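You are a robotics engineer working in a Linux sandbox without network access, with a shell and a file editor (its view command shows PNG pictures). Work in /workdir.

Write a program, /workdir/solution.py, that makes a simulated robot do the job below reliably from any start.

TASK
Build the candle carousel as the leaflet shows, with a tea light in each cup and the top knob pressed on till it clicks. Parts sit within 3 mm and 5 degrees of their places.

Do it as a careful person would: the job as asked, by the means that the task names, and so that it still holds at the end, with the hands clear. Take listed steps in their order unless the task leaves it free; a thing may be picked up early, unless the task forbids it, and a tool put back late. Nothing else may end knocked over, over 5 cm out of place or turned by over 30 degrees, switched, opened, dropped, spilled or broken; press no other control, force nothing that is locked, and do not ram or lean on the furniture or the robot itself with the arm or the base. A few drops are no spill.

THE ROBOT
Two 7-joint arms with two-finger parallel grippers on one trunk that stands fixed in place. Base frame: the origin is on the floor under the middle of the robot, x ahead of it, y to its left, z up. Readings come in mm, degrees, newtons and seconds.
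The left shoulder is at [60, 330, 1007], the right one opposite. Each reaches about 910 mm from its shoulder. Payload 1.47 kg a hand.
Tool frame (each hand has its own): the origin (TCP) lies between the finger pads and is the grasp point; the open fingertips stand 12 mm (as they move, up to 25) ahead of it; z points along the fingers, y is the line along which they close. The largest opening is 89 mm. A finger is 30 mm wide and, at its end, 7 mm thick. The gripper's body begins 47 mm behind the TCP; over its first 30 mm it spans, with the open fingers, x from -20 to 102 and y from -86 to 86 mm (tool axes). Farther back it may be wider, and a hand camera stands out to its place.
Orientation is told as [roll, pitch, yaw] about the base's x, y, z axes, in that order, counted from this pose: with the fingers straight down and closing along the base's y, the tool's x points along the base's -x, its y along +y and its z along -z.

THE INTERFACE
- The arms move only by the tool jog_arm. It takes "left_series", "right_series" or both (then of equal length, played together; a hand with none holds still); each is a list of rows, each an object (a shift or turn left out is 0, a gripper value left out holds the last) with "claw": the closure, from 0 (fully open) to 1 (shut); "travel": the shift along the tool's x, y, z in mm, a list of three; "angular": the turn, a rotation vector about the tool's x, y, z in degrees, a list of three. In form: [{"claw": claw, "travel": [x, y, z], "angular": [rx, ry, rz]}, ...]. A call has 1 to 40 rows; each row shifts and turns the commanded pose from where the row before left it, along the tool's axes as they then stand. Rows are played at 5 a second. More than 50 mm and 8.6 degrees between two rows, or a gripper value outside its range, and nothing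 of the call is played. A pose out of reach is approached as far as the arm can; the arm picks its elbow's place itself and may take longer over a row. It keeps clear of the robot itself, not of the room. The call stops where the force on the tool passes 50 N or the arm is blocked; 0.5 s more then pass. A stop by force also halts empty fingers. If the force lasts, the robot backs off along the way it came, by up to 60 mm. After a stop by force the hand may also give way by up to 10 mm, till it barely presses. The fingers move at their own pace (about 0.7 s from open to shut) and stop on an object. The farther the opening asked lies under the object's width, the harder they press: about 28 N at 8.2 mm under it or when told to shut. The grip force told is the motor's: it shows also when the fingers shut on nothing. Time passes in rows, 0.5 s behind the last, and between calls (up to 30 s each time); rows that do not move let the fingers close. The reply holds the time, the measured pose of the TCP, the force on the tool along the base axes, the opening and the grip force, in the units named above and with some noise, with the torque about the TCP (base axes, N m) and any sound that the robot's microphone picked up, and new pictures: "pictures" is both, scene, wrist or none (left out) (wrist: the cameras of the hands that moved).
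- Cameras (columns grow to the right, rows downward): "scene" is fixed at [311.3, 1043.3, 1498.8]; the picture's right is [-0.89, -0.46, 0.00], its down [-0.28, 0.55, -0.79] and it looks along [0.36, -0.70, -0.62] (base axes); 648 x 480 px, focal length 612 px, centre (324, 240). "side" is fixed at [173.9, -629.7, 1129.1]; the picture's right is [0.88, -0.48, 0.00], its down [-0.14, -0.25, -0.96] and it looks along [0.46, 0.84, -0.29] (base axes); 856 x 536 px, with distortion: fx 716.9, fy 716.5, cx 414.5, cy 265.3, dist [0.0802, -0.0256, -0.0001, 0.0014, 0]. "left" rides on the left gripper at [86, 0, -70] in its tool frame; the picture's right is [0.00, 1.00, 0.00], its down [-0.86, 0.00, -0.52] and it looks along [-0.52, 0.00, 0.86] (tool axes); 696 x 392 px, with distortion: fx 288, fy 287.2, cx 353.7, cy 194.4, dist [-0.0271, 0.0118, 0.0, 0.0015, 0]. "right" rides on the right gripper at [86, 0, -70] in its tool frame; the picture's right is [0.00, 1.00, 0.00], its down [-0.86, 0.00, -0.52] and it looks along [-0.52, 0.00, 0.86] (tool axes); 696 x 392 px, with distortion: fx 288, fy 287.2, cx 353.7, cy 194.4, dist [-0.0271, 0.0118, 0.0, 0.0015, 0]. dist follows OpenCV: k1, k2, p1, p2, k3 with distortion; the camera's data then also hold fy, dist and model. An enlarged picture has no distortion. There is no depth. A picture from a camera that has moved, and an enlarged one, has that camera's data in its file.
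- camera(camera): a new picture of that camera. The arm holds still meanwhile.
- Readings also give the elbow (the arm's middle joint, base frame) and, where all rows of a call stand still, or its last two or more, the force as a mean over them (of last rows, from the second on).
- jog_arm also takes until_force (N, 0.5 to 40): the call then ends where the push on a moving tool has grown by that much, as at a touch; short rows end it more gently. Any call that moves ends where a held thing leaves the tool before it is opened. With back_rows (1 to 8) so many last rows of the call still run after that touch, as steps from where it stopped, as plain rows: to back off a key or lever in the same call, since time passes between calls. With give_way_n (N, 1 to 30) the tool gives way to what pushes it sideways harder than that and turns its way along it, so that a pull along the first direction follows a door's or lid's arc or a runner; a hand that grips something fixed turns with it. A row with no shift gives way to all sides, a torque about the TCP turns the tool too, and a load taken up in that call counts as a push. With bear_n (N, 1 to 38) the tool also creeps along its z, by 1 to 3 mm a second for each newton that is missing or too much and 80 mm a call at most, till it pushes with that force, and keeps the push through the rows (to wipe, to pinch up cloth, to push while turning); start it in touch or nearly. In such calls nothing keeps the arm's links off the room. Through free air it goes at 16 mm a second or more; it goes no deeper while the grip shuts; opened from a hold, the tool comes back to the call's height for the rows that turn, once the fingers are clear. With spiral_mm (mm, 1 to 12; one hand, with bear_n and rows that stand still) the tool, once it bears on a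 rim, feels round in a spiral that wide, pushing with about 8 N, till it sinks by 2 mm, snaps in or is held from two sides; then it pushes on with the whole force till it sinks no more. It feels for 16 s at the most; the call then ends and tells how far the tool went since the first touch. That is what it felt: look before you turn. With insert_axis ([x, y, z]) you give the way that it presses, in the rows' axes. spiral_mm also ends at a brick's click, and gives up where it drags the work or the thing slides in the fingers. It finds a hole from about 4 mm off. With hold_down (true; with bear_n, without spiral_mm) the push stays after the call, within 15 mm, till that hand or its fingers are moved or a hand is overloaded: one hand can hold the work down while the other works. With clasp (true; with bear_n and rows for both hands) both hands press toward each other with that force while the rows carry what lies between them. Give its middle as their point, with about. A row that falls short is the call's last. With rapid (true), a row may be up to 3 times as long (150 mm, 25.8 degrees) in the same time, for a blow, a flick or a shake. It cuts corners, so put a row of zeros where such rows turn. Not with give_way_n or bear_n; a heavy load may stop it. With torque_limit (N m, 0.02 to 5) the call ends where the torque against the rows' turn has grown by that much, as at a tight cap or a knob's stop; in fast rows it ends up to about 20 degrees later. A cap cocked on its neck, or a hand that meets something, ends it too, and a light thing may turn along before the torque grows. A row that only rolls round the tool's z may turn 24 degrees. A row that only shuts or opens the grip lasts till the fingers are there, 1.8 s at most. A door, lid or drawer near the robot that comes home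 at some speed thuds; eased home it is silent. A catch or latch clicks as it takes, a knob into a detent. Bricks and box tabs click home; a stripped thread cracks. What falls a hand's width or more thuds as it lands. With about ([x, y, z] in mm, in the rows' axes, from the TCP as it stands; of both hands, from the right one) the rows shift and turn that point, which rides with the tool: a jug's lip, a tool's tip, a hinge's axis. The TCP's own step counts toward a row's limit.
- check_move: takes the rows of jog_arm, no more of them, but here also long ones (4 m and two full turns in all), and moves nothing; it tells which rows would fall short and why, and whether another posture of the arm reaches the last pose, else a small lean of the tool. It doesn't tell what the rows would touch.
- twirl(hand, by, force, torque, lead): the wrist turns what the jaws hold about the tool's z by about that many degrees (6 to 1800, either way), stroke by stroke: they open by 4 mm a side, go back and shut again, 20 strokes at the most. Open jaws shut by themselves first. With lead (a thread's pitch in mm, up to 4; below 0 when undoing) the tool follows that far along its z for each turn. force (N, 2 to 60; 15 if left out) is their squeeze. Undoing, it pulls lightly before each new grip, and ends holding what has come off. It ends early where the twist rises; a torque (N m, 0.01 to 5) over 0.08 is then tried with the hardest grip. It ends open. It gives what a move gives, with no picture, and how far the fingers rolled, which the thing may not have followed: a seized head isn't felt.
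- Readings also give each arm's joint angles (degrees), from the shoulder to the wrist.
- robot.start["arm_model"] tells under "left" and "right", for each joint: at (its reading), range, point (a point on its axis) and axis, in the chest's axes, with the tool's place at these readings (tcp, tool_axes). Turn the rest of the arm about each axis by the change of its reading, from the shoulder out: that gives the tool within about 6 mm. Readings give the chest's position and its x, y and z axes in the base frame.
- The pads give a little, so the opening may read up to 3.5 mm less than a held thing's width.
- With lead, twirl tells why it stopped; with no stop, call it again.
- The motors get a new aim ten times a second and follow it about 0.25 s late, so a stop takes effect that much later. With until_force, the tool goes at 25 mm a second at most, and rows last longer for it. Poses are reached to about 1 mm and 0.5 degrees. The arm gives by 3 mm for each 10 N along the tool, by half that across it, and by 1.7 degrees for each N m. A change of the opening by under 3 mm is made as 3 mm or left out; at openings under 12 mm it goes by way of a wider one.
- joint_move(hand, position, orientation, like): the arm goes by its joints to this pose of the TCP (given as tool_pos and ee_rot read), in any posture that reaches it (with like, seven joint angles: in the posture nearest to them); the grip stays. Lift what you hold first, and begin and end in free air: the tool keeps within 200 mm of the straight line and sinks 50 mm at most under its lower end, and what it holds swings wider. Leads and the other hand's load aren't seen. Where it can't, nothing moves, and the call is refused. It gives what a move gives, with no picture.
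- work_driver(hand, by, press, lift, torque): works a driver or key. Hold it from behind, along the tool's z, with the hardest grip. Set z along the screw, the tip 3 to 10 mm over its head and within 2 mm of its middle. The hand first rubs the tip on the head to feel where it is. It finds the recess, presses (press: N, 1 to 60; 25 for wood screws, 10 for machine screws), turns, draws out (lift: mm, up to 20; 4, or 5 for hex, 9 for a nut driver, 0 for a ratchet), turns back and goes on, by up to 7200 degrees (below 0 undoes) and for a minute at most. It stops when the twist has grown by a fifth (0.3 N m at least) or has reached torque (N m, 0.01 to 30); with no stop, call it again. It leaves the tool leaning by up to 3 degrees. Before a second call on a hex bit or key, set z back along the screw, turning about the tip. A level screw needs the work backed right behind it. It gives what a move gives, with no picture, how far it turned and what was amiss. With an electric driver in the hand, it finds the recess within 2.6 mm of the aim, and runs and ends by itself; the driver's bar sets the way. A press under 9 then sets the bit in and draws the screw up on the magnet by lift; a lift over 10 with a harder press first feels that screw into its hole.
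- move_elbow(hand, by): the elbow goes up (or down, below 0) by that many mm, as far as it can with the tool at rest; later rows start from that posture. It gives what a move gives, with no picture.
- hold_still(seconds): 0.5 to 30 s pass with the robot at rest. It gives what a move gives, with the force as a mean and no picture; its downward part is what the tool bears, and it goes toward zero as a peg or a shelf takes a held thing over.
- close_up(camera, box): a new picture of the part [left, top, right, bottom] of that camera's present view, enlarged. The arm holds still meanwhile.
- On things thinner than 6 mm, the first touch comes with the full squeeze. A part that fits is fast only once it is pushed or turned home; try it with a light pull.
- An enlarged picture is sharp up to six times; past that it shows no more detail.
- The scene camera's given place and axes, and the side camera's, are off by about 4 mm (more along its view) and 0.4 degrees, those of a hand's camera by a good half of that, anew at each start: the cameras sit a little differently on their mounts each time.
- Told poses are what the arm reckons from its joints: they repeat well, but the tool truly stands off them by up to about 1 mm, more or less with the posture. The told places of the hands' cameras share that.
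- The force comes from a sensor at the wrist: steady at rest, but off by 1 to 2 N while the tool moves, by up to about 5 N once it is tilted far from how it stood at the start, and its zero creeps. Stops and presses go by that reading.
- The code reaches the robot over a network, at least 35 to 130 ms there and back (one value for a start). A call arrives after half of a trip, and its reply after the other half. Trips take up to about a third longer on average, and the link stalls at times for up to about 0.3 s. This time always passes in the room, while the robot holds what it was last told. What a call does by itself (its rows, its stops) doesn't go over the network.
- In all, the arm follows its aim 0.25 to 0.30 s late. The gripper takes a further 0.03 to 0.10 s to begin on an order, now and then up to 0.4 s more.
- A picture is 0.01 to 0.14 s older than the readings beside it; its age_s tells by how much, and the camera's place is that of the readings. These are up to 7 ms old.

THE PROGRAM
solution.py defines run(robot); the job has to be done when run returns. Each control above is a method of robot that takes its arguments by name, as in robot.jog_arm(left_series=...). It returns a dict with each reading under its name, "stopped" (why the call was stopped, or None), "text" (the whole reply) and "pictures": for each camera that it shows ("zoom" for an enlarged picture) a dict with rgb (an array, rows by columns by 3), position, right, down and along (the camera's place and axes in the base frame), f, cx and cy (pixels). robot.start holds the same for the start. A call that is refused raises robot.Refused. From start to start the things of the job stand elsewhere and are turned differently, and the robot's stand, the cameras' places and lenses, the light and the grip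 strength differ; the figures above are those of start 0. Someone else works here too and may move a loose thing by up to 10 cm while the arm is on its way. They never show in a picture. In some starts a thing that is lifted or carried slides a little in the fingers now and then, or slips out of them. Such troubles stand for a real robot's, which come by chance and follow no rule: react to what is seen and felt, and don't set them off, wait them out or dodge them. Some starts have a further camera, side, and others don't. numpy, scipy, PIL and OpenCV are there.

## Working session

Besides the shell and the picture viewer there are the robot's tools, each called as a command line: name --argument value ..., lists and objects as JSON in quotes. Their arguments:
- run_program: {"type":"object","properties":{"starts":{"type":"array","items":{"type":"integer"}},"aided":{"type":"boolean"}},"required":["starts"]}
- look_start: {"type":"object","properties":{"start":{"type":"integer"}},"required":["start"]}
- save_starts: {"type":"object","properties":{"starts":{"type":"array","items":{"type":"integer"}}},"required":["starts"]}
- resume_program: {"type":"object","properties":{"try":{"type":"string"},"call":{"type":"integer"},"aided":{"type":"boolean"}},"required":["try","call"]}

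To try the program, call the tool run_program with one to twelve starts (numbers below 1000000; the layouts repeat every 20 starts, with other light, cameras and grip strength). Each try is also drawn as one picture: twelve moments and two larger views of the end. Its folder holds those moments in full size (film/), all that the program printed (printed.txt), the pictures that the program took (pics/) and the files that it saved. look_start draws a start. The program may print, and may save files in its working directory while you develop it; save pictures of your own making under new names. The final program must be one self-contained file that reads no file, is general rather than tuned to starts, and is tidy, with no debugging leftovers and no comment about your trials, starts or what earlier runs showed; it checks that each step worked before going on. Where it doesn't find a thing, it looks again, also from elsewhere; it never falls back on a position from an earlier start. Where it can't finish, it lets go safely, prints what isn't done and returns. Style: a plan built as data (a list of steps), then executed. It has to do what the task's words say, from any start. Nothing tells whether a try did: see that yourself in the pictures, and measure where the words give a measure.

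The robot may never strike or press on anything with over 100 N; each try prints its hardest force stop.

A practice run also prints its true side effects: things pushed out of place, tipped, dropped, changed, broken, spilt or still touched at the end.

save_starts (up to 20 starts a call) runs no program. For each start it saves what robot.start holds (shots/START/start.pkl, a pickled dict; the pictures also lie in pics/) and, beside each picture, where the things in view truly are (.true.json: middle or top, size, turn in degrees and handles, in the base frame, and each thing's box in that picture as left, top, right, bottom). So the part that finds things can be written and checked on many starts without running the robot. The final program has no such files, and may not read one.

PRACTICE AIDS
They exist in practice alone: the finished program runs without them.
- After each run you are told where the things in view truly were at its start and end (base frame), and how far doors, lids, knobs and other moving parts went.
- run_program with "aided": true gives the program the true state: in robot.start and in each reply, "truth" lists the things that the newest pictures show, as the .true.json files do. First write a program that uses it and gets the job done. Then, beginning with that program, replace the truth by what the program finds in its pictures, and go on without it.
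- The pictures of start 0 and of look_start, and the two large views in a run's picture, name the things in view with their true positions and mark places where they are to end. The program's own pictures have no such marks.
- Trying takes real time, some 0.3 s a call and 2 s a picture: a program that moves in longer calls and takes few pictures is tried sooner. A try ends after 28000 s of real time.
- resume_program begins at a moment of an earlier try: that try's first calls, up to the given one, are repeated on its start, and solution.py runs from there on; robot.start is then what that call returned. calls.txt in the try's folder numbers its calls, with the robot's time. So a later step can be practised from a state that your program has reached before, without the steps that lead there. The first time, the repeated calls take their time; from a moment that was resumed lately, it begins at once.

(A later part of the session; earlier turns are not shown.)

```bash
cd /workdir/dev && ls && wc -l p*.py final.py && cat p1_kit.py
```

```text
build.sh
coll.py
core.py
ed.py
exp_drop.py
exp_knob.py
eye_truth.py
fake.py
final.py
harness.py
inject.py
job.py
keep
kin.py
lib0.py
logs.py
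mkresume.py
models0.py
mont.py
off.pkl
off.py
old
p1_kit.py
p2_hand.py
p3_sight.py
p4_eye.py
p5_job.py
sight0.py
summ.py
t1.py
t10.py
t11.py
t12.py
t13.py
t14.py
t15.py
t16.py
t17.py
t18.py
t19.py
t2.py
t20.py
t21.py
t22.py
t3.py
t30.py
t31.py
t32.py
t33.py
t4.py
t5.py
t6.py
t7.py
t8.py
t9.py
tune.py
vis.py
   337 p1_kit.py
   261 p2_hand.py
   137 p3_sight.py
   150 p4_eye.py
   303 p5_job.py
  1188 final.py
  2376 total
"""Builds the candle carousel with the left arm, guided by the camera on that hand.

Lengths are in mm, angles in degrees. A frame is a 4 x 4 matrix. A stance of the hand is
[x, y, z, heading, tilt, roll]: the hand's camera side faces the heading, and the fingers lean
that way by the tilt. The hand's own frame has x toward the camera and z up along the fingers.
"""
import itertools
from collections import Counter
from contextlib import suppress
from dataclasses import dataclass
from functools import cached_property

import cv2
import numpy as np
from numpy.linalg import inv as inverse, norm
from scipy.sparse.csgraph import dijkstra
from scipy.spatial import ConvexHull
from scipy.spatial.transform import Rotation


class Setback(Exception):
    """A step did not work as meant; it may be tried again."""


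# ---------------------------------------------------------------------------- geometry

def frame(x=0.0, y=0.0, z=0.0, yaw=0.0, pitch=0.0, roll=0.0):
    (cy, cp, cr), (sy, sp, sr) = (f(np.radians([yaw, pitch, roll])) for f in (np.cos, np.sin))
    return np.array([[cy * cp, cy * sp * sr - sy * cr, cy * sp * cr + sy * sr, x],
                     [sy * cp, sy * sp * sr + cy * cr, sy * sp * cr - cy * sr, y],
                     [-sp, cp * sr, cp * cr, z],
                     [0.0, 0.0, 0.0, 1.0]])


def nudge(change):
    """The frame for a small shift along x, y, z and a small turn about them."""
    return frame(*change[:3], *change[:2:-1])


def apply(matrix, points):
    return np.asarray(points) @ matrix[:3, :3].T + matrix[:3, 3]


def wrap(angle, period=360.0):
    return (angle + period / 2) % period - period / 2


def yaw_of(matrix):
    return np.degrees(np.arctan2(matrix[1, 0], matrix[0, 0]))


def lean_of(matrix):
    return np.degrees(np.arccos(np.clip(matrix[2, 2], -1, 1)))


def upright(matrix, yaw=None):
    return frame(*matrix[:3, 3], yaw_of(matrix) if yaw is None else yaw)


def hand_frame(stance):
    return frame(*stance[:4], -stance[4], stance[5])


def shifted(stance, ahead=0.0, left=0.0, up=0.0, tilt=0.0):
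    """The stance moved level along and across its heading, raised, and tilted further."""
    return np.r_[apply(frame(*stance[:4]), [ahead, left, up]), stance[3:] + [0, tilt, 0]]


def slab(x0, x1, y0, y1, z0, z1, radius=0.0):
    """An upright prism with rounded corners: middle, half sizes, corner radius."""
    low, high = np.array([x0, y0, z0], float), np.array([x1, y1, z1], float)
    return np.r_[(low + high) / 2, abs(high - low) / 2, radius]


def corners_of(prism):
    return prism[:3] + prism[3:6] * list(itertools.product((-1, 1), repeat=3))


def distance(prisms, points):
    """Signed distance of each point from each prism."""
    radius = prisms[:, 6]
    x, y, z = (abs(points[:, None, i] - prisms[:, i]) - prisms[:, 3 + i] for i in range(3))
    x, y = x + radius, y + radius
    side = np.hypot(np.maximum(x, 0), np.maximum(y, 0)) + np.minimum(np.maximum(x, y), 0) - radius
    return np.hypot(np.maximum(side, 0), np.maximum(z, 0)) + np.minimum(np.maximum(side, z), 0)


class Solid:
    """A convex piece: its faces, and points along its edges with the two faces beside each."""

    def __init__(self, corners, rounding=0.0):
        self.corners = corners = np.array(corners, float)
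        self.prism = slab(*np.c_[corners.min(0), corners.max(0)].ravel(), rounding)
        hull = ConvexHull(corners)
        self.planes = np.unique(hull.equations.round(4), axis=0)
        face, corner = np.nonzero(hull.neighbors > np.arange(hull.nsimplex)[:, None])
        sides = hull.equations[np.c_[face, hull.neighbors[face, corner]]]
        start, end = (corners[hull.simplices[face, (corner + k) % 3]] for k in (1, 2))
        evenness = (sides[:, 0, :3] * sides[:, 1, :3]).sum(1)
        count = np.ceil(norm(end - start, axis=1)).astype(int) * (evenness < 0.9999)
        edge = np.repeat(np.arange(len(count)), count)
        self.steps = (end - start)[edge] / count[edge, None]
        self.points = start[edge] + self.steps * np.concatenate([np.arange(n) + 0.5 for n in count])[:, None]
        self.sides, self.sharp = sides[edge], evenness[edge] < 0.8

    def edges(self, eye):
        """Points of its outline and its sharp edges as the eye sees them, and steps along them."""
        facing = (self.sides @ np.r_[eye, 1] > 0).sum(1)
        seen = (facing == 1) | (facing == 2) & self.sharp
        points, steps = self.points[seen], self.steps[seen]
        along = np.cross(self.sides[seen, :, :3].sum(1), points - eye)
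        along *= (steps * along).sum(1, keepdims=True) / (along ** 2).sum(1, keepdims=True)
        return points, np.where(self.sharp[seen, None], steps, along)

    def hides(self, points, eye, margin):
        """Which points it hides from the eye, once it is grown by the margin."""
        near = points @ self.planes[:, :3].T + self.planes[:, 3] - margin
        far = self.planes @ np.r_[eye, 1] - margin
        with np.errstate(divide="ignore", invalid="ignore"):
            share = near / (near - far)
        enters = np.where(near > 0, np.where(far > 0, np.inf, share), 0).max(1)
        return enters < np.where((far > 0) & (near <= 0), share, 1).min(1)

    def filling(self):
        """Points spread over its edges and through it."""
        spacing = 3.5 + self.prism[3:5].min() / 15
        grid = np.meshgrid(*(np.linspace(-h, h, 2 + int(2 * h / spacing)) for h in self.prism[3:6]))
        grid = np.stack(grid, -1).reshape(-1, 3) + self.prism[:3]
        inside = (grid @ self.planes[:, :3].T + self.planes[:, 3]).max(1) < 0.1
        points = np.vstack([self.points[self.sharp], self.points, grid[inside]])
        return points[np.unique(np.round(points / spacing), axis=0, return_index=True)[1]]


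def lathe(*profile, x=0.0, y=0.0):
    """A round solid from pairs of radius and height."""
    turn = np.linspace(0, 2 * np.pi, 40, endpoint=False)
    return Solid([(x + r * np.cos(a), y + r * np.sin(a), z) for r, z in profile for a in turn],
                 rounding=max(r for r, _ in profile))


def block(*bounds, yaw=0.0):
    return Solid(apply(frame(yaw=yaw), corners_of(slab(*bounds))))


def hole(radius, z, x=0.0, y=0.0):
    """The mouth of a hole in a level face."""
    return lathe((radius, z), (radius - 0.6, z - 0.6), x=x, y=y)


# ---------------------------------------------------------------------------- the kit

@dataclass(frozen=True, eq=False)
class Kind:
    """A kind of part. Its origin lies on its axis, in the face that it is seated on."""
    name: str
    count: int
    colour: tuple           # ranges of hue and of saturation of its first solid
    body: tuple             # convex solids
    peg: tuple = ()         # and those under it, which are mostly hidden
    marks: tuple = ()       # mouths of holes
    face: tuple = ()        # spots that must show its colour, where another part has its outline
    period: float = 0.0     # turn after which it looks the same; 0 for a round part
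    holder: tuple = (0, 0, 0)   # half sizes and height of the holder that it comes on
    width: float = 0.0      # where the pads take it
    pad_low: float = 0.0    # height of the pads' lowest point
    pad_x: float = 0.0      # where its axis crosses the tip of a tilted pad
    gape: float = 18.0      # how much wider the fingers stand as they come for it
    let_go: float = 8.0     # and as they leave it
    tilts: tuple = tuple(range(0, 37, 4))   # the hand's tilts that suit it, best first
    hover: float = 45.0     # the hand's height over its grip as it looks at it
    depth: float = 0.0      # how far it sinks into or over its seat
    rim: float = -np.inf    # height of what stands round its seat; the pads stay above that
    peek: tuple = (0, 0, 25)    # from where the hand looks at the seat: ahead, aside, up
    play: tuple = (0.3, 0.0)    # how far it may tilt and turn where it stands
    slack: tuple = (2.5, 4.5)   # how far it may seem shifted and tilted when it is seated

    @cached_property
    def prisms(self):
        return np.array([solid.prism for solid in self.body + self.peg])

    @cached_property
    def points(self):
        return np.vstack([solid.filling() for solid in self.body + self.peg])

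    @property
    def top(self):
        return (self.prisms[:, 2] + self.prisms[:, 5]).max()

    @property
    def tip(self):
        """The middle of the end that enters its seat first."""
        return np.array([0, 0, -self.depth if self.peg else 0])

    def facing(self, pose, heading):
        """Of the poses in which it looks the same, the one nearest to this heading."""
        turn = heading - yaw_of(pose)
        return pose @ frame(yaw=turn - wrap(turn, self.period) if self.period else turn)


TEAL, WOOD, PALE = (165, 215, 0.25, 1), (18, 40, 0.33, 0.9), (18, 62, 0.1, 0.75)
RED, GREEN, GOLD, WHITE = (-25, 12, 0.3, 1), (80, 155, 0.3, 1), (28, 64, 0.2, 1), (-180, 180, 0, 0.4)
TREE_HOLES = [(0, -74), (0, 74)]
RECESSES = list(itertools.product((-45, 45), repeat=2))
SLOTS = range(0, 360, 60)
VANE = [(x, side * y, z) for x, y in ((18, 6.2), (71, 21.9), (80.1, 15), (82.9, 0))
        for side in (-1, 1) for z in (-1, 1)]
BALL = [(8.5 * np.cos(a), 14 + 8.5 * np.sin(a)) for a in np.radians(np.linspace(-45, 85, 12))]

BASE = Kind("base", 1, WOOD, (lathe((95.1, -18), (95.1, 0)),), period=180, play=(0.3, 0.5),
            peg=tuple(block(96, 104, -12, 12, -18, -7, yaw=yaw) for yaw in range(45, 360, 90)),
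            marks=(hole(6.5, 0), *(hole(3.5, 0, *place) for place in TREE_HOLES),
                   *(hole(22.5, 0, *place) for place in RECESSES)))
POST = Kind("post", 1, PALE,
            (lathe((9, 10), (7.2, 146)), lathe((15, 0), (15, 5.5), (9, 10)),
             lathe((7.2, 146), (11, 152), (11, 155)), lathe((2, 155), (2, 177.5), (1, 179))),
            peg=(lathe((6, -12), (6, 0)),), holder=(20, 20, 14), width=15, pad_low=99, pad_x=0.5,
            gape=28, let_go=24, tilts=(26, 30), hover=90, depth=12, peek=(0, 0, 22))
TREE = Kind("tree", 2, GREEN,
            (lathe((10.8, 26), (6, 40)), lathe((13, 8), (13, 16), (9.6, 26)),
             lathe((7.4, 40), (1.2, 56)), lathe((6, 0), (6, 8))),
            peg=(lathe((3, -11), (3, 0)),), holder=(10, 32, 12), width=26, pad_low=3.5, pad_x=-6,
            gape=16, tilts=(28, 32, 24, 36), hover=65, depth=11, peek=(0, 0, 22))
CUP = Kind("cup", 4, GOLD, (lathe((21.4, 0), (21.55, 13)),), marks=(hole(19.7, 13),),
           width=42.5, pad_low=6.5, pad_x=-7, depth=5, rim=5)
LIGHT = Kind("tea light", 4, WHITE, (lathe((19, 0), (19, 15.5)),),
             face=tuple(itertools.product((-8, 0, 8), (-8, 8), [15.5])),
             width=37.6, pad_low=5.5, pad_x=-7, depth=11.5, rim=11.5, peek=(-12, 0, 34))
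HUB = Kind("hub", 1, WOOD, (lathe((41, 0), (41, 14)),), period=60, holder=(20, 20, 12),
           marks=(hole(2.3, 14), *(block(24.8, 35.2, -2.2, 2.2, 13.4, 14, yaw=yaw) for yaw in SLOTS)),
           width=81, pad_low=-2, gape=8, tilts=(16, 12, 20, 8, 24, 4, 0), depth=24, peek=(-50, 0, 45),
           play=(1, 3))
BLADE = Kind("blade", 6, RED, (Solid(apply(frame(z=8, roll=35), VANE)), block(-7.2, 22, -4, 4, 0, 14)),
             peg=(block(-5, 5, -2, 2, -12, 0),), period=360, holder=(11, 11, 14), width=8,
             pad_low=2.5, pad_x=-1, gape=16, let_go=5, depth=12, peek=(0, 22, 42), play=(1.5, 2),
             slack=(2.5, 7))
KNOB = Kind("knob", 1, PALE, (lathe(*BALL), lathe((7, 0), (7, 9))),
            width=17, pad_low=7.5, pad_x=-10, let_go=5, depth=10, rim=12, peek=(-25, 0, 35),
            tilts=(28, 24, 36, 44, 16, 8, 0), slack=(6.5, 15))

LEAFLET = (POST, TREE, CUP, LIGHT, HUB, BLADE, KNOB)
SEATS = {POST: (BASE, [frame()]),
         TREE: (BASE, [frame(*place) for place in TREE_HOLES]),
         CUP: (BASE, [frame(*place, -CUP.depth) for place in RECESSES]),
         LIGHT: (CUP, [frame(z=1.5)]),
         HUB: (POST, [frame(z=155, yaw=30)]),
         BLADE: (HUB, [frame(z=14, yaw=yaw) @ frame(x=30) for yaw in SLOTS]),
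         KNOB: (HUB, [frame(z=14)])}


@dataclass(eq=False)
class Thing:
    """A part in the room. Its place is given in the frame of its host: a part or the arm."""
    kind: Kind
    place: np.ndarray
    host: object = None
    seat: "Seat" = None

    @property
    def pose(self):
        return self.place if self.host is None else self.host.pose @ self.place

    @property
    def position(self):
        return self.pose[:3, 3]

    @property
    def middle(self):
        return apply(self.pose, self.kind.prisms[0, :3])

    def put(self, pose):
        self.place = pose if self.host is None else inverse(self.host.pose) @ pose

    def hand_to(self, host):
        pose, self.host, self.seat = self.pose, host, None
        self.put(pose)


@dataclass(frozen=True)
class Seat:
    """One of the places on a host where a part of this kind belongs."""
    kind: Kind
    host: Thing
    number: int

    @property
    def pose(self):
        return self.host.pose @ SEATS[self.kind][1][self.number]

    def holds(self, thing, leeway):
        off, (shift, angle) = inverse(self.pose) @ thing.pose, self.kind.slack
        turn = abs(yaw_of(off)) if self.kind is BLADE else 0
        return norm(off[:3, 3]) < shift + leeway and max(lean_of(off), turn) < angle + leeway

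    def take(self, thing):
        spin = yaw_of(inverse(self.pose) @ thing.pose) if self.kind is HUB else 0
        thing.host, thing.seat = self.host, self
        thing.put(self.pose @ frame(yaw=spin))


class Scene(list):
    """The things whose places are known."""

    def of(self, kind):
        return [thing for thing in self if thing.kind is kind]

    def seated(self, kind):
        return [thing for thing in self.of(kind) if thing.seat or kind is BASE]

    def loose(self, kind):
        return [thing for thing in self.of(kind) if thing.host is None]

    def guests(self, host):
        return [thing for thing in self if thing.host is host]

    def free_seats(self, kind):
        host_kind, places = SEATS[kind]
        seats = [Seat(kind, host, n) for host in self.seated(host_kind) for n in range(len(places))]
        return [seat for seat in seats if all(thing.seat != seat for thing in self)]

    def is_at_seat(self, thing):
        return any(norm(seat.pose[:3, 3] - thing.position) < 20 for seat in self.free_seats(thing.kind))

    def add_holder(self, part):
        """Enters the holder that a part is taken from; the holders lie square to the base."""
        x, y, height = part.kind.holder
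        if height and not self.is_at_seat(part):
            holder = Kind("holder", 0, WHITE, (block(-x, x, -y, y, -height, 0),))
            self.append(Thing(holder, upright(part.pose, yaw_of(self.of(BASE)[0].pose))))

    def settle(self, thing, leeway=0.0):
        """Takes a part for seated if it stands at a free seat, else for loose."""
        thing.hand_to(None)
        for seat in self.free_seats(thing.kind):
            if seat.holds(thing, leeway):
                seat.take(thing)
```

```bash
cd /workdir/dev && cat p2_hand.py
```

```text
# ---------------------------------------------------------------------------- the hand

FULL_OPENING = 88.8
TOOL_TO_HAND = np.diag([1.0, -1.0, -1.0, 1.0])
READING_ZERO = np.diag([-1.0, 1.0, -1.0])
HOUSING = (slab(-27, 27, -50, 50, 47, 70, 13), slab(-31, 31, -50, 50, 70, 95, 17),
           slab(-34, 34, -49, 49, 95, 118, 24), slab(-37.5, 37.5, -48, 48, 118, 150, 32),
           slab(-37.5, 37.5, -37.5, 37.5, 150, 185, 37.5), slab(-10, 10, -52, 52, 150, 180),
           slab(-120, 46, -46, 46, 185, 290, 46), slab(-57, -32, -17, 17, 82, 120),
           slab(30, 60, -7, 7, 104, 130), slab(58, 82, -7, 7, 88, 114),
           slab(74, 109, -14, 14, 66, 102))


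def fingertip(width):
    """How far the fingertips stand ahead of the TCP at this opening."""
    return np.sqrt(55.0 ** 2 - (width / 2 - 8.9) ** 2) - 30.04


def fingers(width):
    tip, half = -fingertip(width), width / 2
    one = np.array([slab(-16, 16, half, half + 7, tip, tip + 40),
                    slab(-8, 8, half + 7, half + 13, tip + 8, tip + 40),
                    slab(-15, 15, half, half + 30, tip + 40, tip + 66),
                    slab(-7, 7, half, min(half + 51, 86), 38, 80)])
    return np.vstack([one, one * [1, -1, 1, 1, 1, 1, 1]])


def pad_height(kind, grip):
    """How high the pads' lowest point lies on a part with this frame in the hand."""
    corners = itertools.product((-12, 12), (-kind.width / 2, kind.width / 2), [4 - fingertip(kind.width)])
    return apply(inverse(grip), list(corners))[:, 2].min() - 4


def grip_for(kind, tilt):
    """The upright part's frame in the frame of a hand that holds it at this tilt."""
    cross = kind.pad_x if kind.period else kind.pad_x * np.clip(tilt / 12, -1, 1)
    grip = frame(cross, 0, 4 - fingertip(kind.width), pitch=tilt)
    return grip @ frame(z=pad_height(kind, grip) - kind.pad_low)


class Reach:
    """Which stances the left arm takes with its elbow up and its wrist well bent."""
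    UPPER_ARM, FOREARM, FOREARM_SLANT = 297.7, 351.2, 12.75
    WRIST_BACK, WRIST_OFFSET, ROLL_RANGE, LEAST_BEND = 247.0, 76.0, 160.0, 8.0

    def __init__(self, start):
        point = start["arm_model"]["left"]["point"][1]
        self.shoulder = np.array(start["chest position"]) + point @ np.array(start["chest axes"])

    def bearing(self, position):
        return np.degrees(np.arctan2(*(position[:2] - self.shoulder[:2])[::-1]))

    def stance_of(self, matrix):
        bearing = self.bearing(matrix[:3, 3])
        return np.r_[matrix[:3, 3], bearing + wrap(yaw_of(matrix) - bearing),
                     np.degrees([np.arcsin(matrix[2, 0]), np.arctan2(*matrix[2, 1:3])])]

    def spare(self, stance):
        """How far the stance lies within the arm's stretch, wrist bend and roll."""
        back = hand_frame(stance)[:3, 2]
        wrist = stance[:3] + self.WRIST_BACK * back - self.shoulder
        across = wrist - (wrist @ back) * back
        wrist = wrist - self.WRIST_OFFSET * across / norm(across)
        span = norm(wrist)
        cosine = (self.FOREARM ** 2 + span ** 2 - self.UPPER_ARM ** 2) / (2 * self.FOREARM * span)
        slope = np.degrees(np.arccos(np.clip(cosine, -1, 1)) - np.arcsin(wrist[2] / span))
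        roll = stance[3] - self.bearing(stance)
        bend = 90 - slope - self.FOREARM_SLANT - stance[4] * np.cos(np.radians(roll))
        return min(self.UPPER_ARM + self.FOREARM - span, 3 * (bend - self.LEAST_BEND),
                   3 * (self.ROLL_RANGE - abs(roll)))


class Space:
    """The room that the hand, at one opening and with its load, has among the things."""
    NARROW, ROOMY, HORIZON, TOLL = 4.0, 14.0, 40.0, 30.0

    def __init__(self, reach, things, width, load=None):
        self.reach = reach
        self.points = np.vstack([np.empty((0, 3))] + [apply(t.pose, t.kind.points) for t in things])
        self.bodies = [(np.vstack([fingers(width), HOUSING]), np.eye(4))]
        if load is not None:
            self.bodies.append((load.kind.prisms, load.place))

    def clearance(self, stance, horizon=ROOMY):
        least = horizon
        for prisms, place in self.bodies:
            points = apply(inverse(hand_frame(stance) @ place), self.points)
            low = (prisms[:, :3] - prisms[:, 3:6]).min(0) - horizon
            high = (prisms[:, :3] + prisms[:, 3:6]).max(0) + horizon
            points = points[((points > low) & (points < high)).all(1)]
            least = distance(prisms, points).min(initial=least)
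        return least

    def ease(self, stances):
        """The least room along these stances, to the things and to the limits of the arm."""
        least = min(self.ROOMY, *(2.0 + self.reach.spare(stance) for stance in stances))
        return least if least < 2 else min(least, *(self.clearance(stance) for stance in stances))

    @staticmethod
    def sweep(a, b):
        """The farthest that a point of the hand travels between two stances."""
        step = abs(b - a)
        return norm(step[..., :3], axis=-1) + step[..., 3:] @ [2.0, 3.5, 3.5]

    def narrowest(self, a, b, floor):
        """The least clearance on the straight way between two stances; 0 if under the floor."""
        length, done, least = max(self.sweep(a, b), 1.0), 0.0, self.ROOMY
        if any(self.reach.spare(a + (b - a) * share) < -1 for share in (0.2, 0.4, 0.6, 0.8)):
            return 0.0
        while done < length:
            room = self.clearance(a + (b - a) * done / length, self.HORIZON)
            least = min(least, room)
            if least < floor:
                return 0.0
            done += max(room - least, 6.0)
        return least

    def route(self, start, goal):
        """Legs (stance, clearance) of a short, roomy way, by places round its two ends."""
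        offsets = np.array(list(itertools.product((0, -60, -130), (0, -80, 80),
                                                  (0, 35, 70, 130, 200), (0,), (0, 16), (0,))))[1:]
        chance = np.random.default_rng(0)
        for _ in range(4):
            nodes = [start, goal]
            for end, offset in itertools.product((start, goal), offsets):
                node = end + np.r_[apply(frame(yaw=self.reach.bearing(end)), offset[:3]), offset[3:]]
                if node[4] <= max(36, end[4]) and self.ease([node]) >= self.NARROW + 3:
                    nodes.append(node)
            legs = self.search(np.array(nodes))
            if legs:
                return legs
            offsets = chance.uniform((-140, -140, 0, -30, -6, 0), (40, 140, 200, 30, 20, 0), (200, 6))
        raise Setback("no free way for the hand")

    def search(self, nodes):
        """The cheapest way from node 0 to node 1.

        Legs are checked only as they come into play; each blocked one makes its ends dearer."""
        rooms = np.array([self.clearance(node) for node in nodes])
        room = np.minimum(rooms[:, None], rooms)
        floor = np.clip(room - 1, 0.1, self.NARROW)
        length = self.sweep(nodes[:, None], nodes[None])
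        checked = set()
        while len(checked) < 600:
            cost = 80 + length * (1 + (self.ROOMY - room) ** 2 / 30) + self.TOLL * (room == 0).sum(1)
            total, onward = dijkstra(np.where(room > 0, cost, 0), indices=1, return_predecessors=True)
            if np.isinf(total[0]):
                break
            way = [0]
            while way[-1] != 1:
                way.append(onward[way[-1]])
            legs = list(zip(way, way[1:]))
            unchecked = [leg for leg in legs if leg not in checked]
            if not unchecked:
                return [(nodes[j], room[i, j]) for i, j in legs]
            for i, j in unchecked:
                ends = nodes[sorted((i, j), key=lambda node: rooms[node])]
                room[i, j] = room[j, i] = self.narrowest(*ends, floor[i, j])
                checked.add((i, j))
        return None


class Arm:
    """The left arm. Rows are relative, so it keeps track of the stance that it has commanded."""
    MOST_ROWS = 40

    def __init__(self, robot):
        self.robot = robot
        self.reach, self.clicked = Reach(robot.start), False
        self.read(robot.start)
        self.aim, self.readings = self.pose, 1

    def read(self, reply):
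        turn = Rotation.from_euler("xyz", reply["left_ee_rot"], degrees=True).as_matrix()
        tool = frame(*reply["left_tool_pos"])
        tool[:3, :3] = turn @ READING_ZERO
        self.pose = tool @ TOOL_TO_HAND
        self.width = reply["left_width"]
        self.clicked |= "snap" in str(reply.get("heard"))
        self.settled = False

    def settle(self):
        if not self.settled:
            self.read(self.robot.hold_still(seconds=0.5))
            self.settled = True

    @property
    def stance(self):
        return self.reach.stance_of(self.aim)

    @property
    def height(self):
        return self.pose[2, 3]

    def unfold(self, stance):
        """Goes to the stance by the joints, into a posture with the wrist's roll in mid range."""
        turn = Rotation.from_matrix((hand_frame(stance) @ TOOL_TO_HAND)[:3, :3] @ READING_ZERO)
        self.read(self.robot.joint_move(hand="left", position=stance[:3].tolist(),
                                        orientation=turn.as_euler("xyz", degrees=True).tolist(),
                                        like=[0, 0, 0, 120, 0, 40, 0]))
        self.aim, self.readings = self.pose, 1

    def jog(self, rows, **options):
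        """Plays the rows and tells why they ended early, if they did."""
        reply = self.robot.jog_arm(left_series=rows, **options)
        self.read(reply)
        return reply["stopped"] or next((key for key in reply if "out of reach" in key), None)

    def play(self, stances, width=None, **options):
        """Commands one row for each stance."""
        rows, aim = [], self.aim
        for stance in stances:
            step = TOOL_TO_HAND @ inverse(aim) @ hand_frame(stance) @ TOOL_TO_HAND
            turn = Rotation.from_matrix(step[:3, :3]).as_rotvec(degrees=True)
            rows.append({"travel": step[:3, 3].tolist(), "angular": turn.tolist()})
            aim = hand_frame(stance)
        if width is not None:
            rows[0]["claw"] = self.closure(width)
        stop = self.jog(rows, **options)
        self.aim = aim
        return stop

    def move(self, goal, stride=26.0, width=None):
        """A straight, eased move through free air."""
        start = self.stance
        step = goal - start
        count = int(max(norm(step[:3]) / stride, norm(step[3:]) / min(5.4, stride / 3))) + 1
        share = np.arange(1, count + 1) / count
        stances = start + step * (share ** 2 * (3 - 2 * share))[:, None]
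        for first in range(0, count, self.MOST_ROWS):
            stop = self.play(stances[first:first + self.MOST_ROWS], width)
            if stop:
                self.aim, self.readings = self.pose, 1
                raise Setback(stop)
        self.readings += 1
        gain = max(0.2, 1 / self.readings)
        error = inverse(self.aim) @ self.pose
        turn = Rotation.from_matrix(error[:3, :3]).as_rotvec(degrees=True)
        self.aim = self.aim @ nudge(gain * np.r_[error[:3, 3], turn])

    def lower(self, height, force, stride):
        """Goes straight down to this height, or till it meets the force; tells if it met it."""
        start = self.stance
        count = min(int(abs(start[2] - height) / stride) + 1, self.MOST_ROWS)
        stances = np.linspace(start, np.r_[start[:2], height, start[3:]], count + 1)[1:]
        stop = self.play(stances, until_force=force)
        if stop:
            self.aim[2, 3], self.readings = self.height, 0
            if "as much as was asked" not in stop:
                self.aim = self.pose
                raise Setback(stop)
        return bool(stop)

    @staticmethod
    def closure(width):
        return float(np.clip(1 - width / 89.5, 0, 1))

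    def grip(self, width):
        self.jog([{"claw": self.closure(width)}])
```

```bash
cd /workdir/dev && cat p3_sight.py p4_eye.py
```

```text
# ---------------------------------------------------------------------------- seeing

def plate(half_width, tip, end, inner, outer, rounding):
    """A flat piece of a finger, with rounded corners at its tip."""
    arc = np.radians(np.linspace(0, 90, 5))
    rim = [(half_width - rounding * (1 - np.cos(a)), tip + rounding * (1 - np.sin(a))) for a in arc]
    return Solid([(side * x, y, z) for x, z in rim + [(half_width, end)]
                  for side in (-1, 1) for y in (inner, outer)])


OPEN_FINGERS = [piece for side in (-1, 1) for piece in
                (plate(16.1, -11.5, 28.3, side * 46.5, side * 51.5, 3.8),
                 plate(14.7, -10.4, 27.1, side * 44.6, side * 46.5, 2.8))]


class View:
    """A picture without distortion, and the frame of the camera that took it."""
    FAINTEST, WEIGHT, GUESSES = 1.0, 40.0, 900

    def __init__(self, picture, camera):
        self.rgb, self.camera = picture["rgb"].astype(np.float32) / 255, camera
        self.into_camera = inverse(camera)
        self.f, self.centre = picture["f"], np.array([picture["cx"], picture["cy"]]) - 0.5
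        self.size = np.array(self.rgb.shape[1::-1])

    def project(self, points):
        points = apply(self.into_camera, points)
        return self.centre + self.f * points[..., :2] / np.maximum(points[..., 2:], 1.0)

    def cast(self, pixels, height):
        """Where the rays through these pixels meet a level plane."""
        rays = np.c_[(pixels - self.centre) / self.f, np.ones(len(pixels))] @ self.camera[:3, :3].T
        return self.camera[:3, 3] + rays * (height - self.camera[2, 3]) / np.minimum(rays[:, 2:], -0.2)

    def mask(self, colour):
        hue, saturation, value = cv2.split(cv2.cvtColor(cv2.blur(self.rgb, (3, 3)), cv2.COLOR_RGB2HSV))
        return (((hue - colour[0]) % 360 <= colour[1] - colour[0]) & (value > 0.2)
                & (colour[2] <= saturation) & (saturation <= colour[3])).astype(np.uint8)

    def shows(self, colour, points):
        """The share of each row of points that has this colour."""
        pixels = self.project(points).astype(np.float32)
        return cv2.remap(self.mask(colour), pixels, None, cv2.INTER_NEAREST).mean(1)

    @cached_property
    def edges(self):
        """At each pixel a vector: the edge's share of the strongest nearby, at twice its angle."""
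        lab = cv2.GaussianBlur(cv2.cvtColor(self.rgb, cv2.COLOR_RGB2Lab), (0, 0), 1.0)
        slope = (cv2.Scharr(lab, -1, 1, 0) + 1j * cv2.Scharr(lab, -1, 0, 1)) / 32
        strongest = cv2.dilate((abs(slope) ** 2).sum(2), np.ones((7, 7)))
        edges = (slope ** 2).sum(2) / (cv2.GaussianBlur(strongest, (0, 0), 1.5) + self.FAINTEST ** 2)
        return np.dstack([edges.real, edges.imag]).astype(np.float32)

    def blurred(self, blur):
        return cv2.GaussianBlur(self.edges, (0, 0), blur) * float(np.hypot(1, blur / 1.2))

    @staticmethod
    def support(edges, pixels, normals):
        """How well the edges bear out each row of pixels with these normals, up to 1."""
        found = cv2.remap(edges, pixels.astype(np.float32), None, cv2.INTER_LINEAR)
        return (found * normals).sum(-1).mean(-1)

    def outline(self, solids, pose, others=(), most=600):
        """Evenly spread points of the edges in sight, their normals, and the share in sight."""
        eye = self.camera[:3, 3]
        pieces = [solid.edges(apply(inverse(pose), eye)) for solid in solids]
        points, steps = (np.vstack(part) for part in zip(*pieces))
        points, steps = apply(pose, points), steps @ pose[:3, :3].T
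        along = (self.project(points + steps) - self.project(points)) @ [1, 1j]
        length = np.cumsum(abs(along))
        chosen = np.unique(np.searchsorted(length, np.linspace(0, length[-1], most, endpoint=False)))

        def unhidden(chosen, solids, place, margin):
            back = inverse(place)
            for solid in solids:
                chosen = chosen[~solid.hides(apply(back, points[chosen]), apply(back, eye), margin)]
            return chosen

        chosen = whole = unhidden(chosen, solids, pose, -0.25)
        pixels = self.project(points[chosen])
        chosen = chosen[((pixels > 4) & (pixels < self.size - 5)).all(1)]
        for other, place in others:
            around = self.project(apply(place, np.vstack([solid.corners for solid in other])))
            if (around.max(0) > pixels.min(0) - 9).all() and (around.min(0) < pixels.max(0) + 9).all():
                chosen = unhidden(chosen, other, place, 1.2)
        normals = -np.exp(2j * np.angle(along[chosen]))
        return points[chosen], np.c_[normals.real, normals.imag], len(chosen) / max(len(whole), 1)

    def fit(self, solids, pose, spread, axes, others=(), in_sight=0.08):
        """The pose near the given one that the edges bear out best, and their support for it.

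        The spread tells how far the pose may be off, along and about the axes. The support is
        None if too small a share of the solids is in sight."""
        def moved(change):
            return axes @ nudge(change * spread) @ inverse(axes) @ pose

        chance, best = np.random.default_rng(0), np.zeros(6)
        for rounds, stride in ((7, 1.3), (5, 0.15), (0, 0)):
            points, normals, share = self.outline(solids, moved(best), others)
            if share < in_sight:
                return pose, None
            local, pixels = apply(inverse(moved(best)), points), self.project(points)
            slopes = np.array([self.project(apply(moved(best + step), local)) - pixels
                               for step in np.eye(6) / 100]) * 100
            effect = np.sqrt((slopes ** 2).sum(2).mean(1))
            guesses, stride = best[None], np.full(6, stride)
            for _ in range(rounds):
                guesses = chance.normal(chance.choice(guesses, self.GUESSES), stride)
                support = self.support(self.blurred(0.15 * (stride * effect).max()),
                                       pixels + np.tensordot(guesses - best, slopes, 1), normals)
                guesses = guesses[np.argsort((guesses ** 2).sum(1) / 2 - self.WEIGHT * support)[:30]]
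                stride = np.clip(guesses.std(0), 0.4 * stride, 0.7 * stride)
            best = guesses[:10].mean(0)
        return moved(best), self.support(self.edges, pixels[None], normals)[0]

    def best_fit(self, solids, poses, spread):
        fits = (self.fit(solids, pose, np.array(spread), pose) for pose in poses)
        return max(((pose, support or 0) for pose, support in fits), key=lambda fit: fit[1])

    def likely_poses(self, kind, poses, tile, others):
        """For each pose, the shift within a tile that colour and edges speak for most."""
        edges, mask = self.blurred(1.5), self.mask(kind.colour).astype(np.float32)
        main = kind.body[0].points
        spots = (main[::len(main) // 16] + main.mean(0)) / 2
        shifts = np.array(list(itertools.product(*[np.arange(-tile / 2, tile / 2, 2)] * 2, [0])))
        for pose in poses:
            pixels = self.project(apply(pose, spots) + shifts[:, None]).astype(np.float32)
            colour = cv2.remap(mask, pixels, None, cv2.INTER_NEAREST).mean(1)
            fitting = colour > 0.5
            if fitting.any():
                points, normals, share = self.outline(kind.body + kind.marks, pose, others, most=200)
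                if share > 0.3:
                    pixels = self.project(points + shifts[fitting, None])
                    score = self.support(edges, pixels, normals) * colour[fitting]
                    yield score.max(), frame(*shifts[fitting][score.argmax()]) @ pose


def largest_patch(mask):
    """The convex hull of the largest patch in the mask, in pixels."""
    mask = cv2.morphologyEx(mask, cv2.MORPH_OPEN, np.ones((3, 3)))
    patches = cv2.findContours(mask, cv2.RETR_EXTERNAL, cv2.CHAIN_APPROX_SIMPLE)[0]
    if not patches:
        raise Setback("the kit is not in sight")
    return cv2.convexHull(max(patches, key=cv2.contourArea))[:, 0]


class Eye:
    """The camera on the left hand. It finds the parts and measures where they are."""
    FINGERS_SEEN, SEEN, FOUND = 0.3, 0.36, 0.42
    MOST_ZOOM, TILE, LEEWAY = 5, 40, 3.0

    def __init__(self, robot, arm, scene):
        self.robot, self.arm, self.scene = robot, arm, scene
        self.lens = lens = robot.start["pictures"]["left"]
        camera = frame(*lens["position"])
        camera[:3, :3] = Rotation.from_matrix(np.c_[lens["right"], lens["down"], lens["along"]]).as_matrix()
        self.mount = inverse(arm.pose) @ camera

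    def view(self, points=None):
        """A new picture: enlarged round these points, or the whole."""
        self.arm.settle()
        whole = View(self.lens, self.arm.pose @ self.mount)
        pixels = np.clip([[0, 0], whole.size] if points is None else whole.project(points), 0, whole.size)
        half = whole.size / 2 * max(*np.ptp(pixels, axis=0) / whole.size, 1 / self.MOST_ZOOM)
        middle = np.clip((pixels.min(0) + pixels.max(0)) / 2, half, whole.size - half)
        box = np.r_[middle - half, middle + half].astype(int).tolist()
        return View(self.robot.close_up(camera="left", box=box)["pictures"]["zoom"], whole.camera)

    def calibrate(self):
        """Corrects the camera's place on the hand by the open fingers, if it sees them clearly."""
        view = self.view(apply(self.arm.pose, corners_of(slab(-20, 20, -58, 58, -16, 30))))
        hand = self.arm.pose
        guesses = [hand @ frame(x, 0, z) for x in (-5, 0, 5) for z in range(-9, 10, 3)]
        seen = view.best_fit(OPEN_FINGERS, guesses, (3, 3, 3, 0, 0, 0))[0]
        seen, support = view.best_fit(OPEN_FINGERS, [seen], (1, 1, 1, 0.3, 0.3, 0.3))
        if support >= self.FINGERS_SEEN:
            self.mount = inverse(seen) @ hand @ self.mount
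        return support >= self.FINGERS_SEEN

    def cover(self, but=None):
        """What may hide a part from the camera."""
        pads = [Solid(corners_of(prism)) for prism in fingers(self.arm.width)]
        return [(pads, self.arm.pose)] + [(t.kind.body, t.pose) for t in self.scene if t is not but]

    def measure(self, thing, tilt=None, in_sight=0.08):
        """Corrects a thing's pose by a close-up. Gives the edges' support, None if it is hidden."""
        kind, held = thing.kind, thing.host is self.arm
        solids = kind.body + kind.marks + (kind.peg if held else ())
        around = np.vstack([corners_of(prism + [0, 0, 0, 8, 8, 0, 0]) for prism in kind.prisms])
        view = self.view(apply(thing.pose, around))
        if held:
            axes = thing.pose @ frame(z=kind.pad_low + 6)
            spread = np.array([1, 0.6, 1, 1.5, 2, 0.7 if kind.period else 0])
            wide = spread * 4
        else:
            axes, tilt = thing.pose, tilt or kind.play[0]
            spread = np.array([1.5, 1.5, 1, tilt, tilt, kind.play[1]])
            wide = spread * [4, 4, 2, 2, 2, 3]
        others = self.cover(but=thing)
        pose, support = view.fit(solids, thing.pose, spread, axes, others, in_sight)
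        if support is not None:
            other_pose, other_support = view.fit(solids, thing.pose, wide, axes, others, in_sight)
            if (other_support or 0) > support + 0.05:
                pose, support = other_pose, other_support
            if kind.face and view.shows(kind.colour, apply(pose, [kind.face]))[0] < 0.3:
                return 0.0
            if support >= self.SEEN:
                thing.put(pose)
        return support

    def sees(self, thing, tilt=None):
        return (self.measure(thing, tilt) or 0) >= self.SEEN

    def survey(self):
        """Checks on the known parts that are in sight, and searches for those not known."""
        whole = self.view()
        mat = largest_patch(whole.mask(TEAL))
        if not any(self.sees(base) for base in self.scene.of(BASE)):
            self.find_base(whole, mat)
        self.check()
        for kind in LEAFLET:
            if len(self.scene.of(kind)) < kind.count:
                self.search(kind, whole, mat)

    def check(self):
        """Looks at the parts that are well in sight, and forgets those that are gone."""
        parts = [part for kind in LEAFLET for part in self.scene.of(kind)]
        supports = {part: self.measure(part, 2 if part.seat else None, in_sight=0.5) for part in parts}
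        for part in reversed(parts):
            if supports[part] is None or self.scene.guests(part):
                continue
            if supports[part] < self.SEEN:
                self.scene.remove(part)
            elif part.seat:
                self.scene.settle(part, self.LEEWAY)

    def find_base(self, whole, mat):
        """The base is the largest wooden disc on the mat; its size tells how far off it is."""
        on_mat = cv2.fillConvexPoly(np.zeros(whole.size[::-1], np.uint8), mat, 1)
        level = whole.camera[2, 3] - 100
        rim = whole.cast(largest_patch(whole.mask(WOOD) * on_mat), level)
        middle, radius = cv2.minEnclosingCircle(rim[:, :2].astype(np.float32))
        eye = whole.camera[:3, 3]
        middle = eye + (np.r_[middle, level] - eye) * BASE.prisms[0, 6] / radius
        view = self.view(middle + corners_of(BASE.prisms[0]) * 1.15)
        poses = [frame(*middle, yaw) for yaw in range(-60, 91, 30)]
        pose = view.best_fit(BASE.body + BASE.marks, poses, (4, 4, 8, 0.3, 0.3, 10))[0]
        base = Thing(BASE, upright(pose))
        if (self.measure(base) or 0) < self.FOUND:
            raise Setback("the base is not found")
        for known in self.scene.of(BASE):
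            known.put(BASE.facing(base.pose, yaw_of(known.pose)))
        if not self.scene:
            self.scene.append(base)

    def tiles(self, whole, mat):
        """Middles of tiles that cover the mat and what lies round it, on the mat or on the base."""
        base = self.scene.of(BASE)[0]
        top, bottom = base.position[2], apply(base.pose, BASE.points)[:, 2].min()
        corners = whole.cast(mat, bottom)
        grid = [np.arange(low - 60, high + 60, self.TILE) for low, high in zip(corners.min(0), corners.max(0))]
        places = np.array(list(itertools.product(*grid[:2])))
        return np.c_[places, np.where(norm(places - base.position[:2], axis=1) < BASE.prisms[0, 6], top, bottom)]

    def search(self, kind, whole, mat):
        """Takes a close look at the likeliest places of the missing parts of a kind."""
        missing, cover = kind.count - len(self.scene.of(kind)), self.cover()
        yaws = np.arange(0, kind.period or 1, 10)
        poses = [frame(x, y, z + kind.holder[2], yaw) for x, y, z in self.tiles(whole, mat) for yaw in yaws]
        seats = [seat.pose for seat in self.scene.free_seats(kind)]
        guesses = sorted([*whole.likely_poses(kind, poses, self.TILE, cover),
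                          *whole.likely_poses(kind, seats, 4, cover)], key=lambda guess: -guess[0])
        candidates = []
        for score, pose in guesses:
            thing = Thing(kind, pose)
            if len(candidates) > missing + 3 or (len(candidates) > missing and score < 0.6 * guesses[0][0]):
                break
            if all(norm(thing.middle - other.middle) > 20 for other in candidates + self.scene.of(kind)):
                candidates.append(thing)
        supports = {thing: self.measure(thing, in_sight=0.25) or 0 for thing in candidates}
        found = [thing for thing in candidates if supports[thing] >= self.FOUND]
        found.sort(key=lambda thing: (self.scene.is_at_seat(thing), -supports[thing]))
        for thing in found[:missing]:
            self.scene.append(thing)
            self.scene.settle(thing, self.LEEWAY)
```

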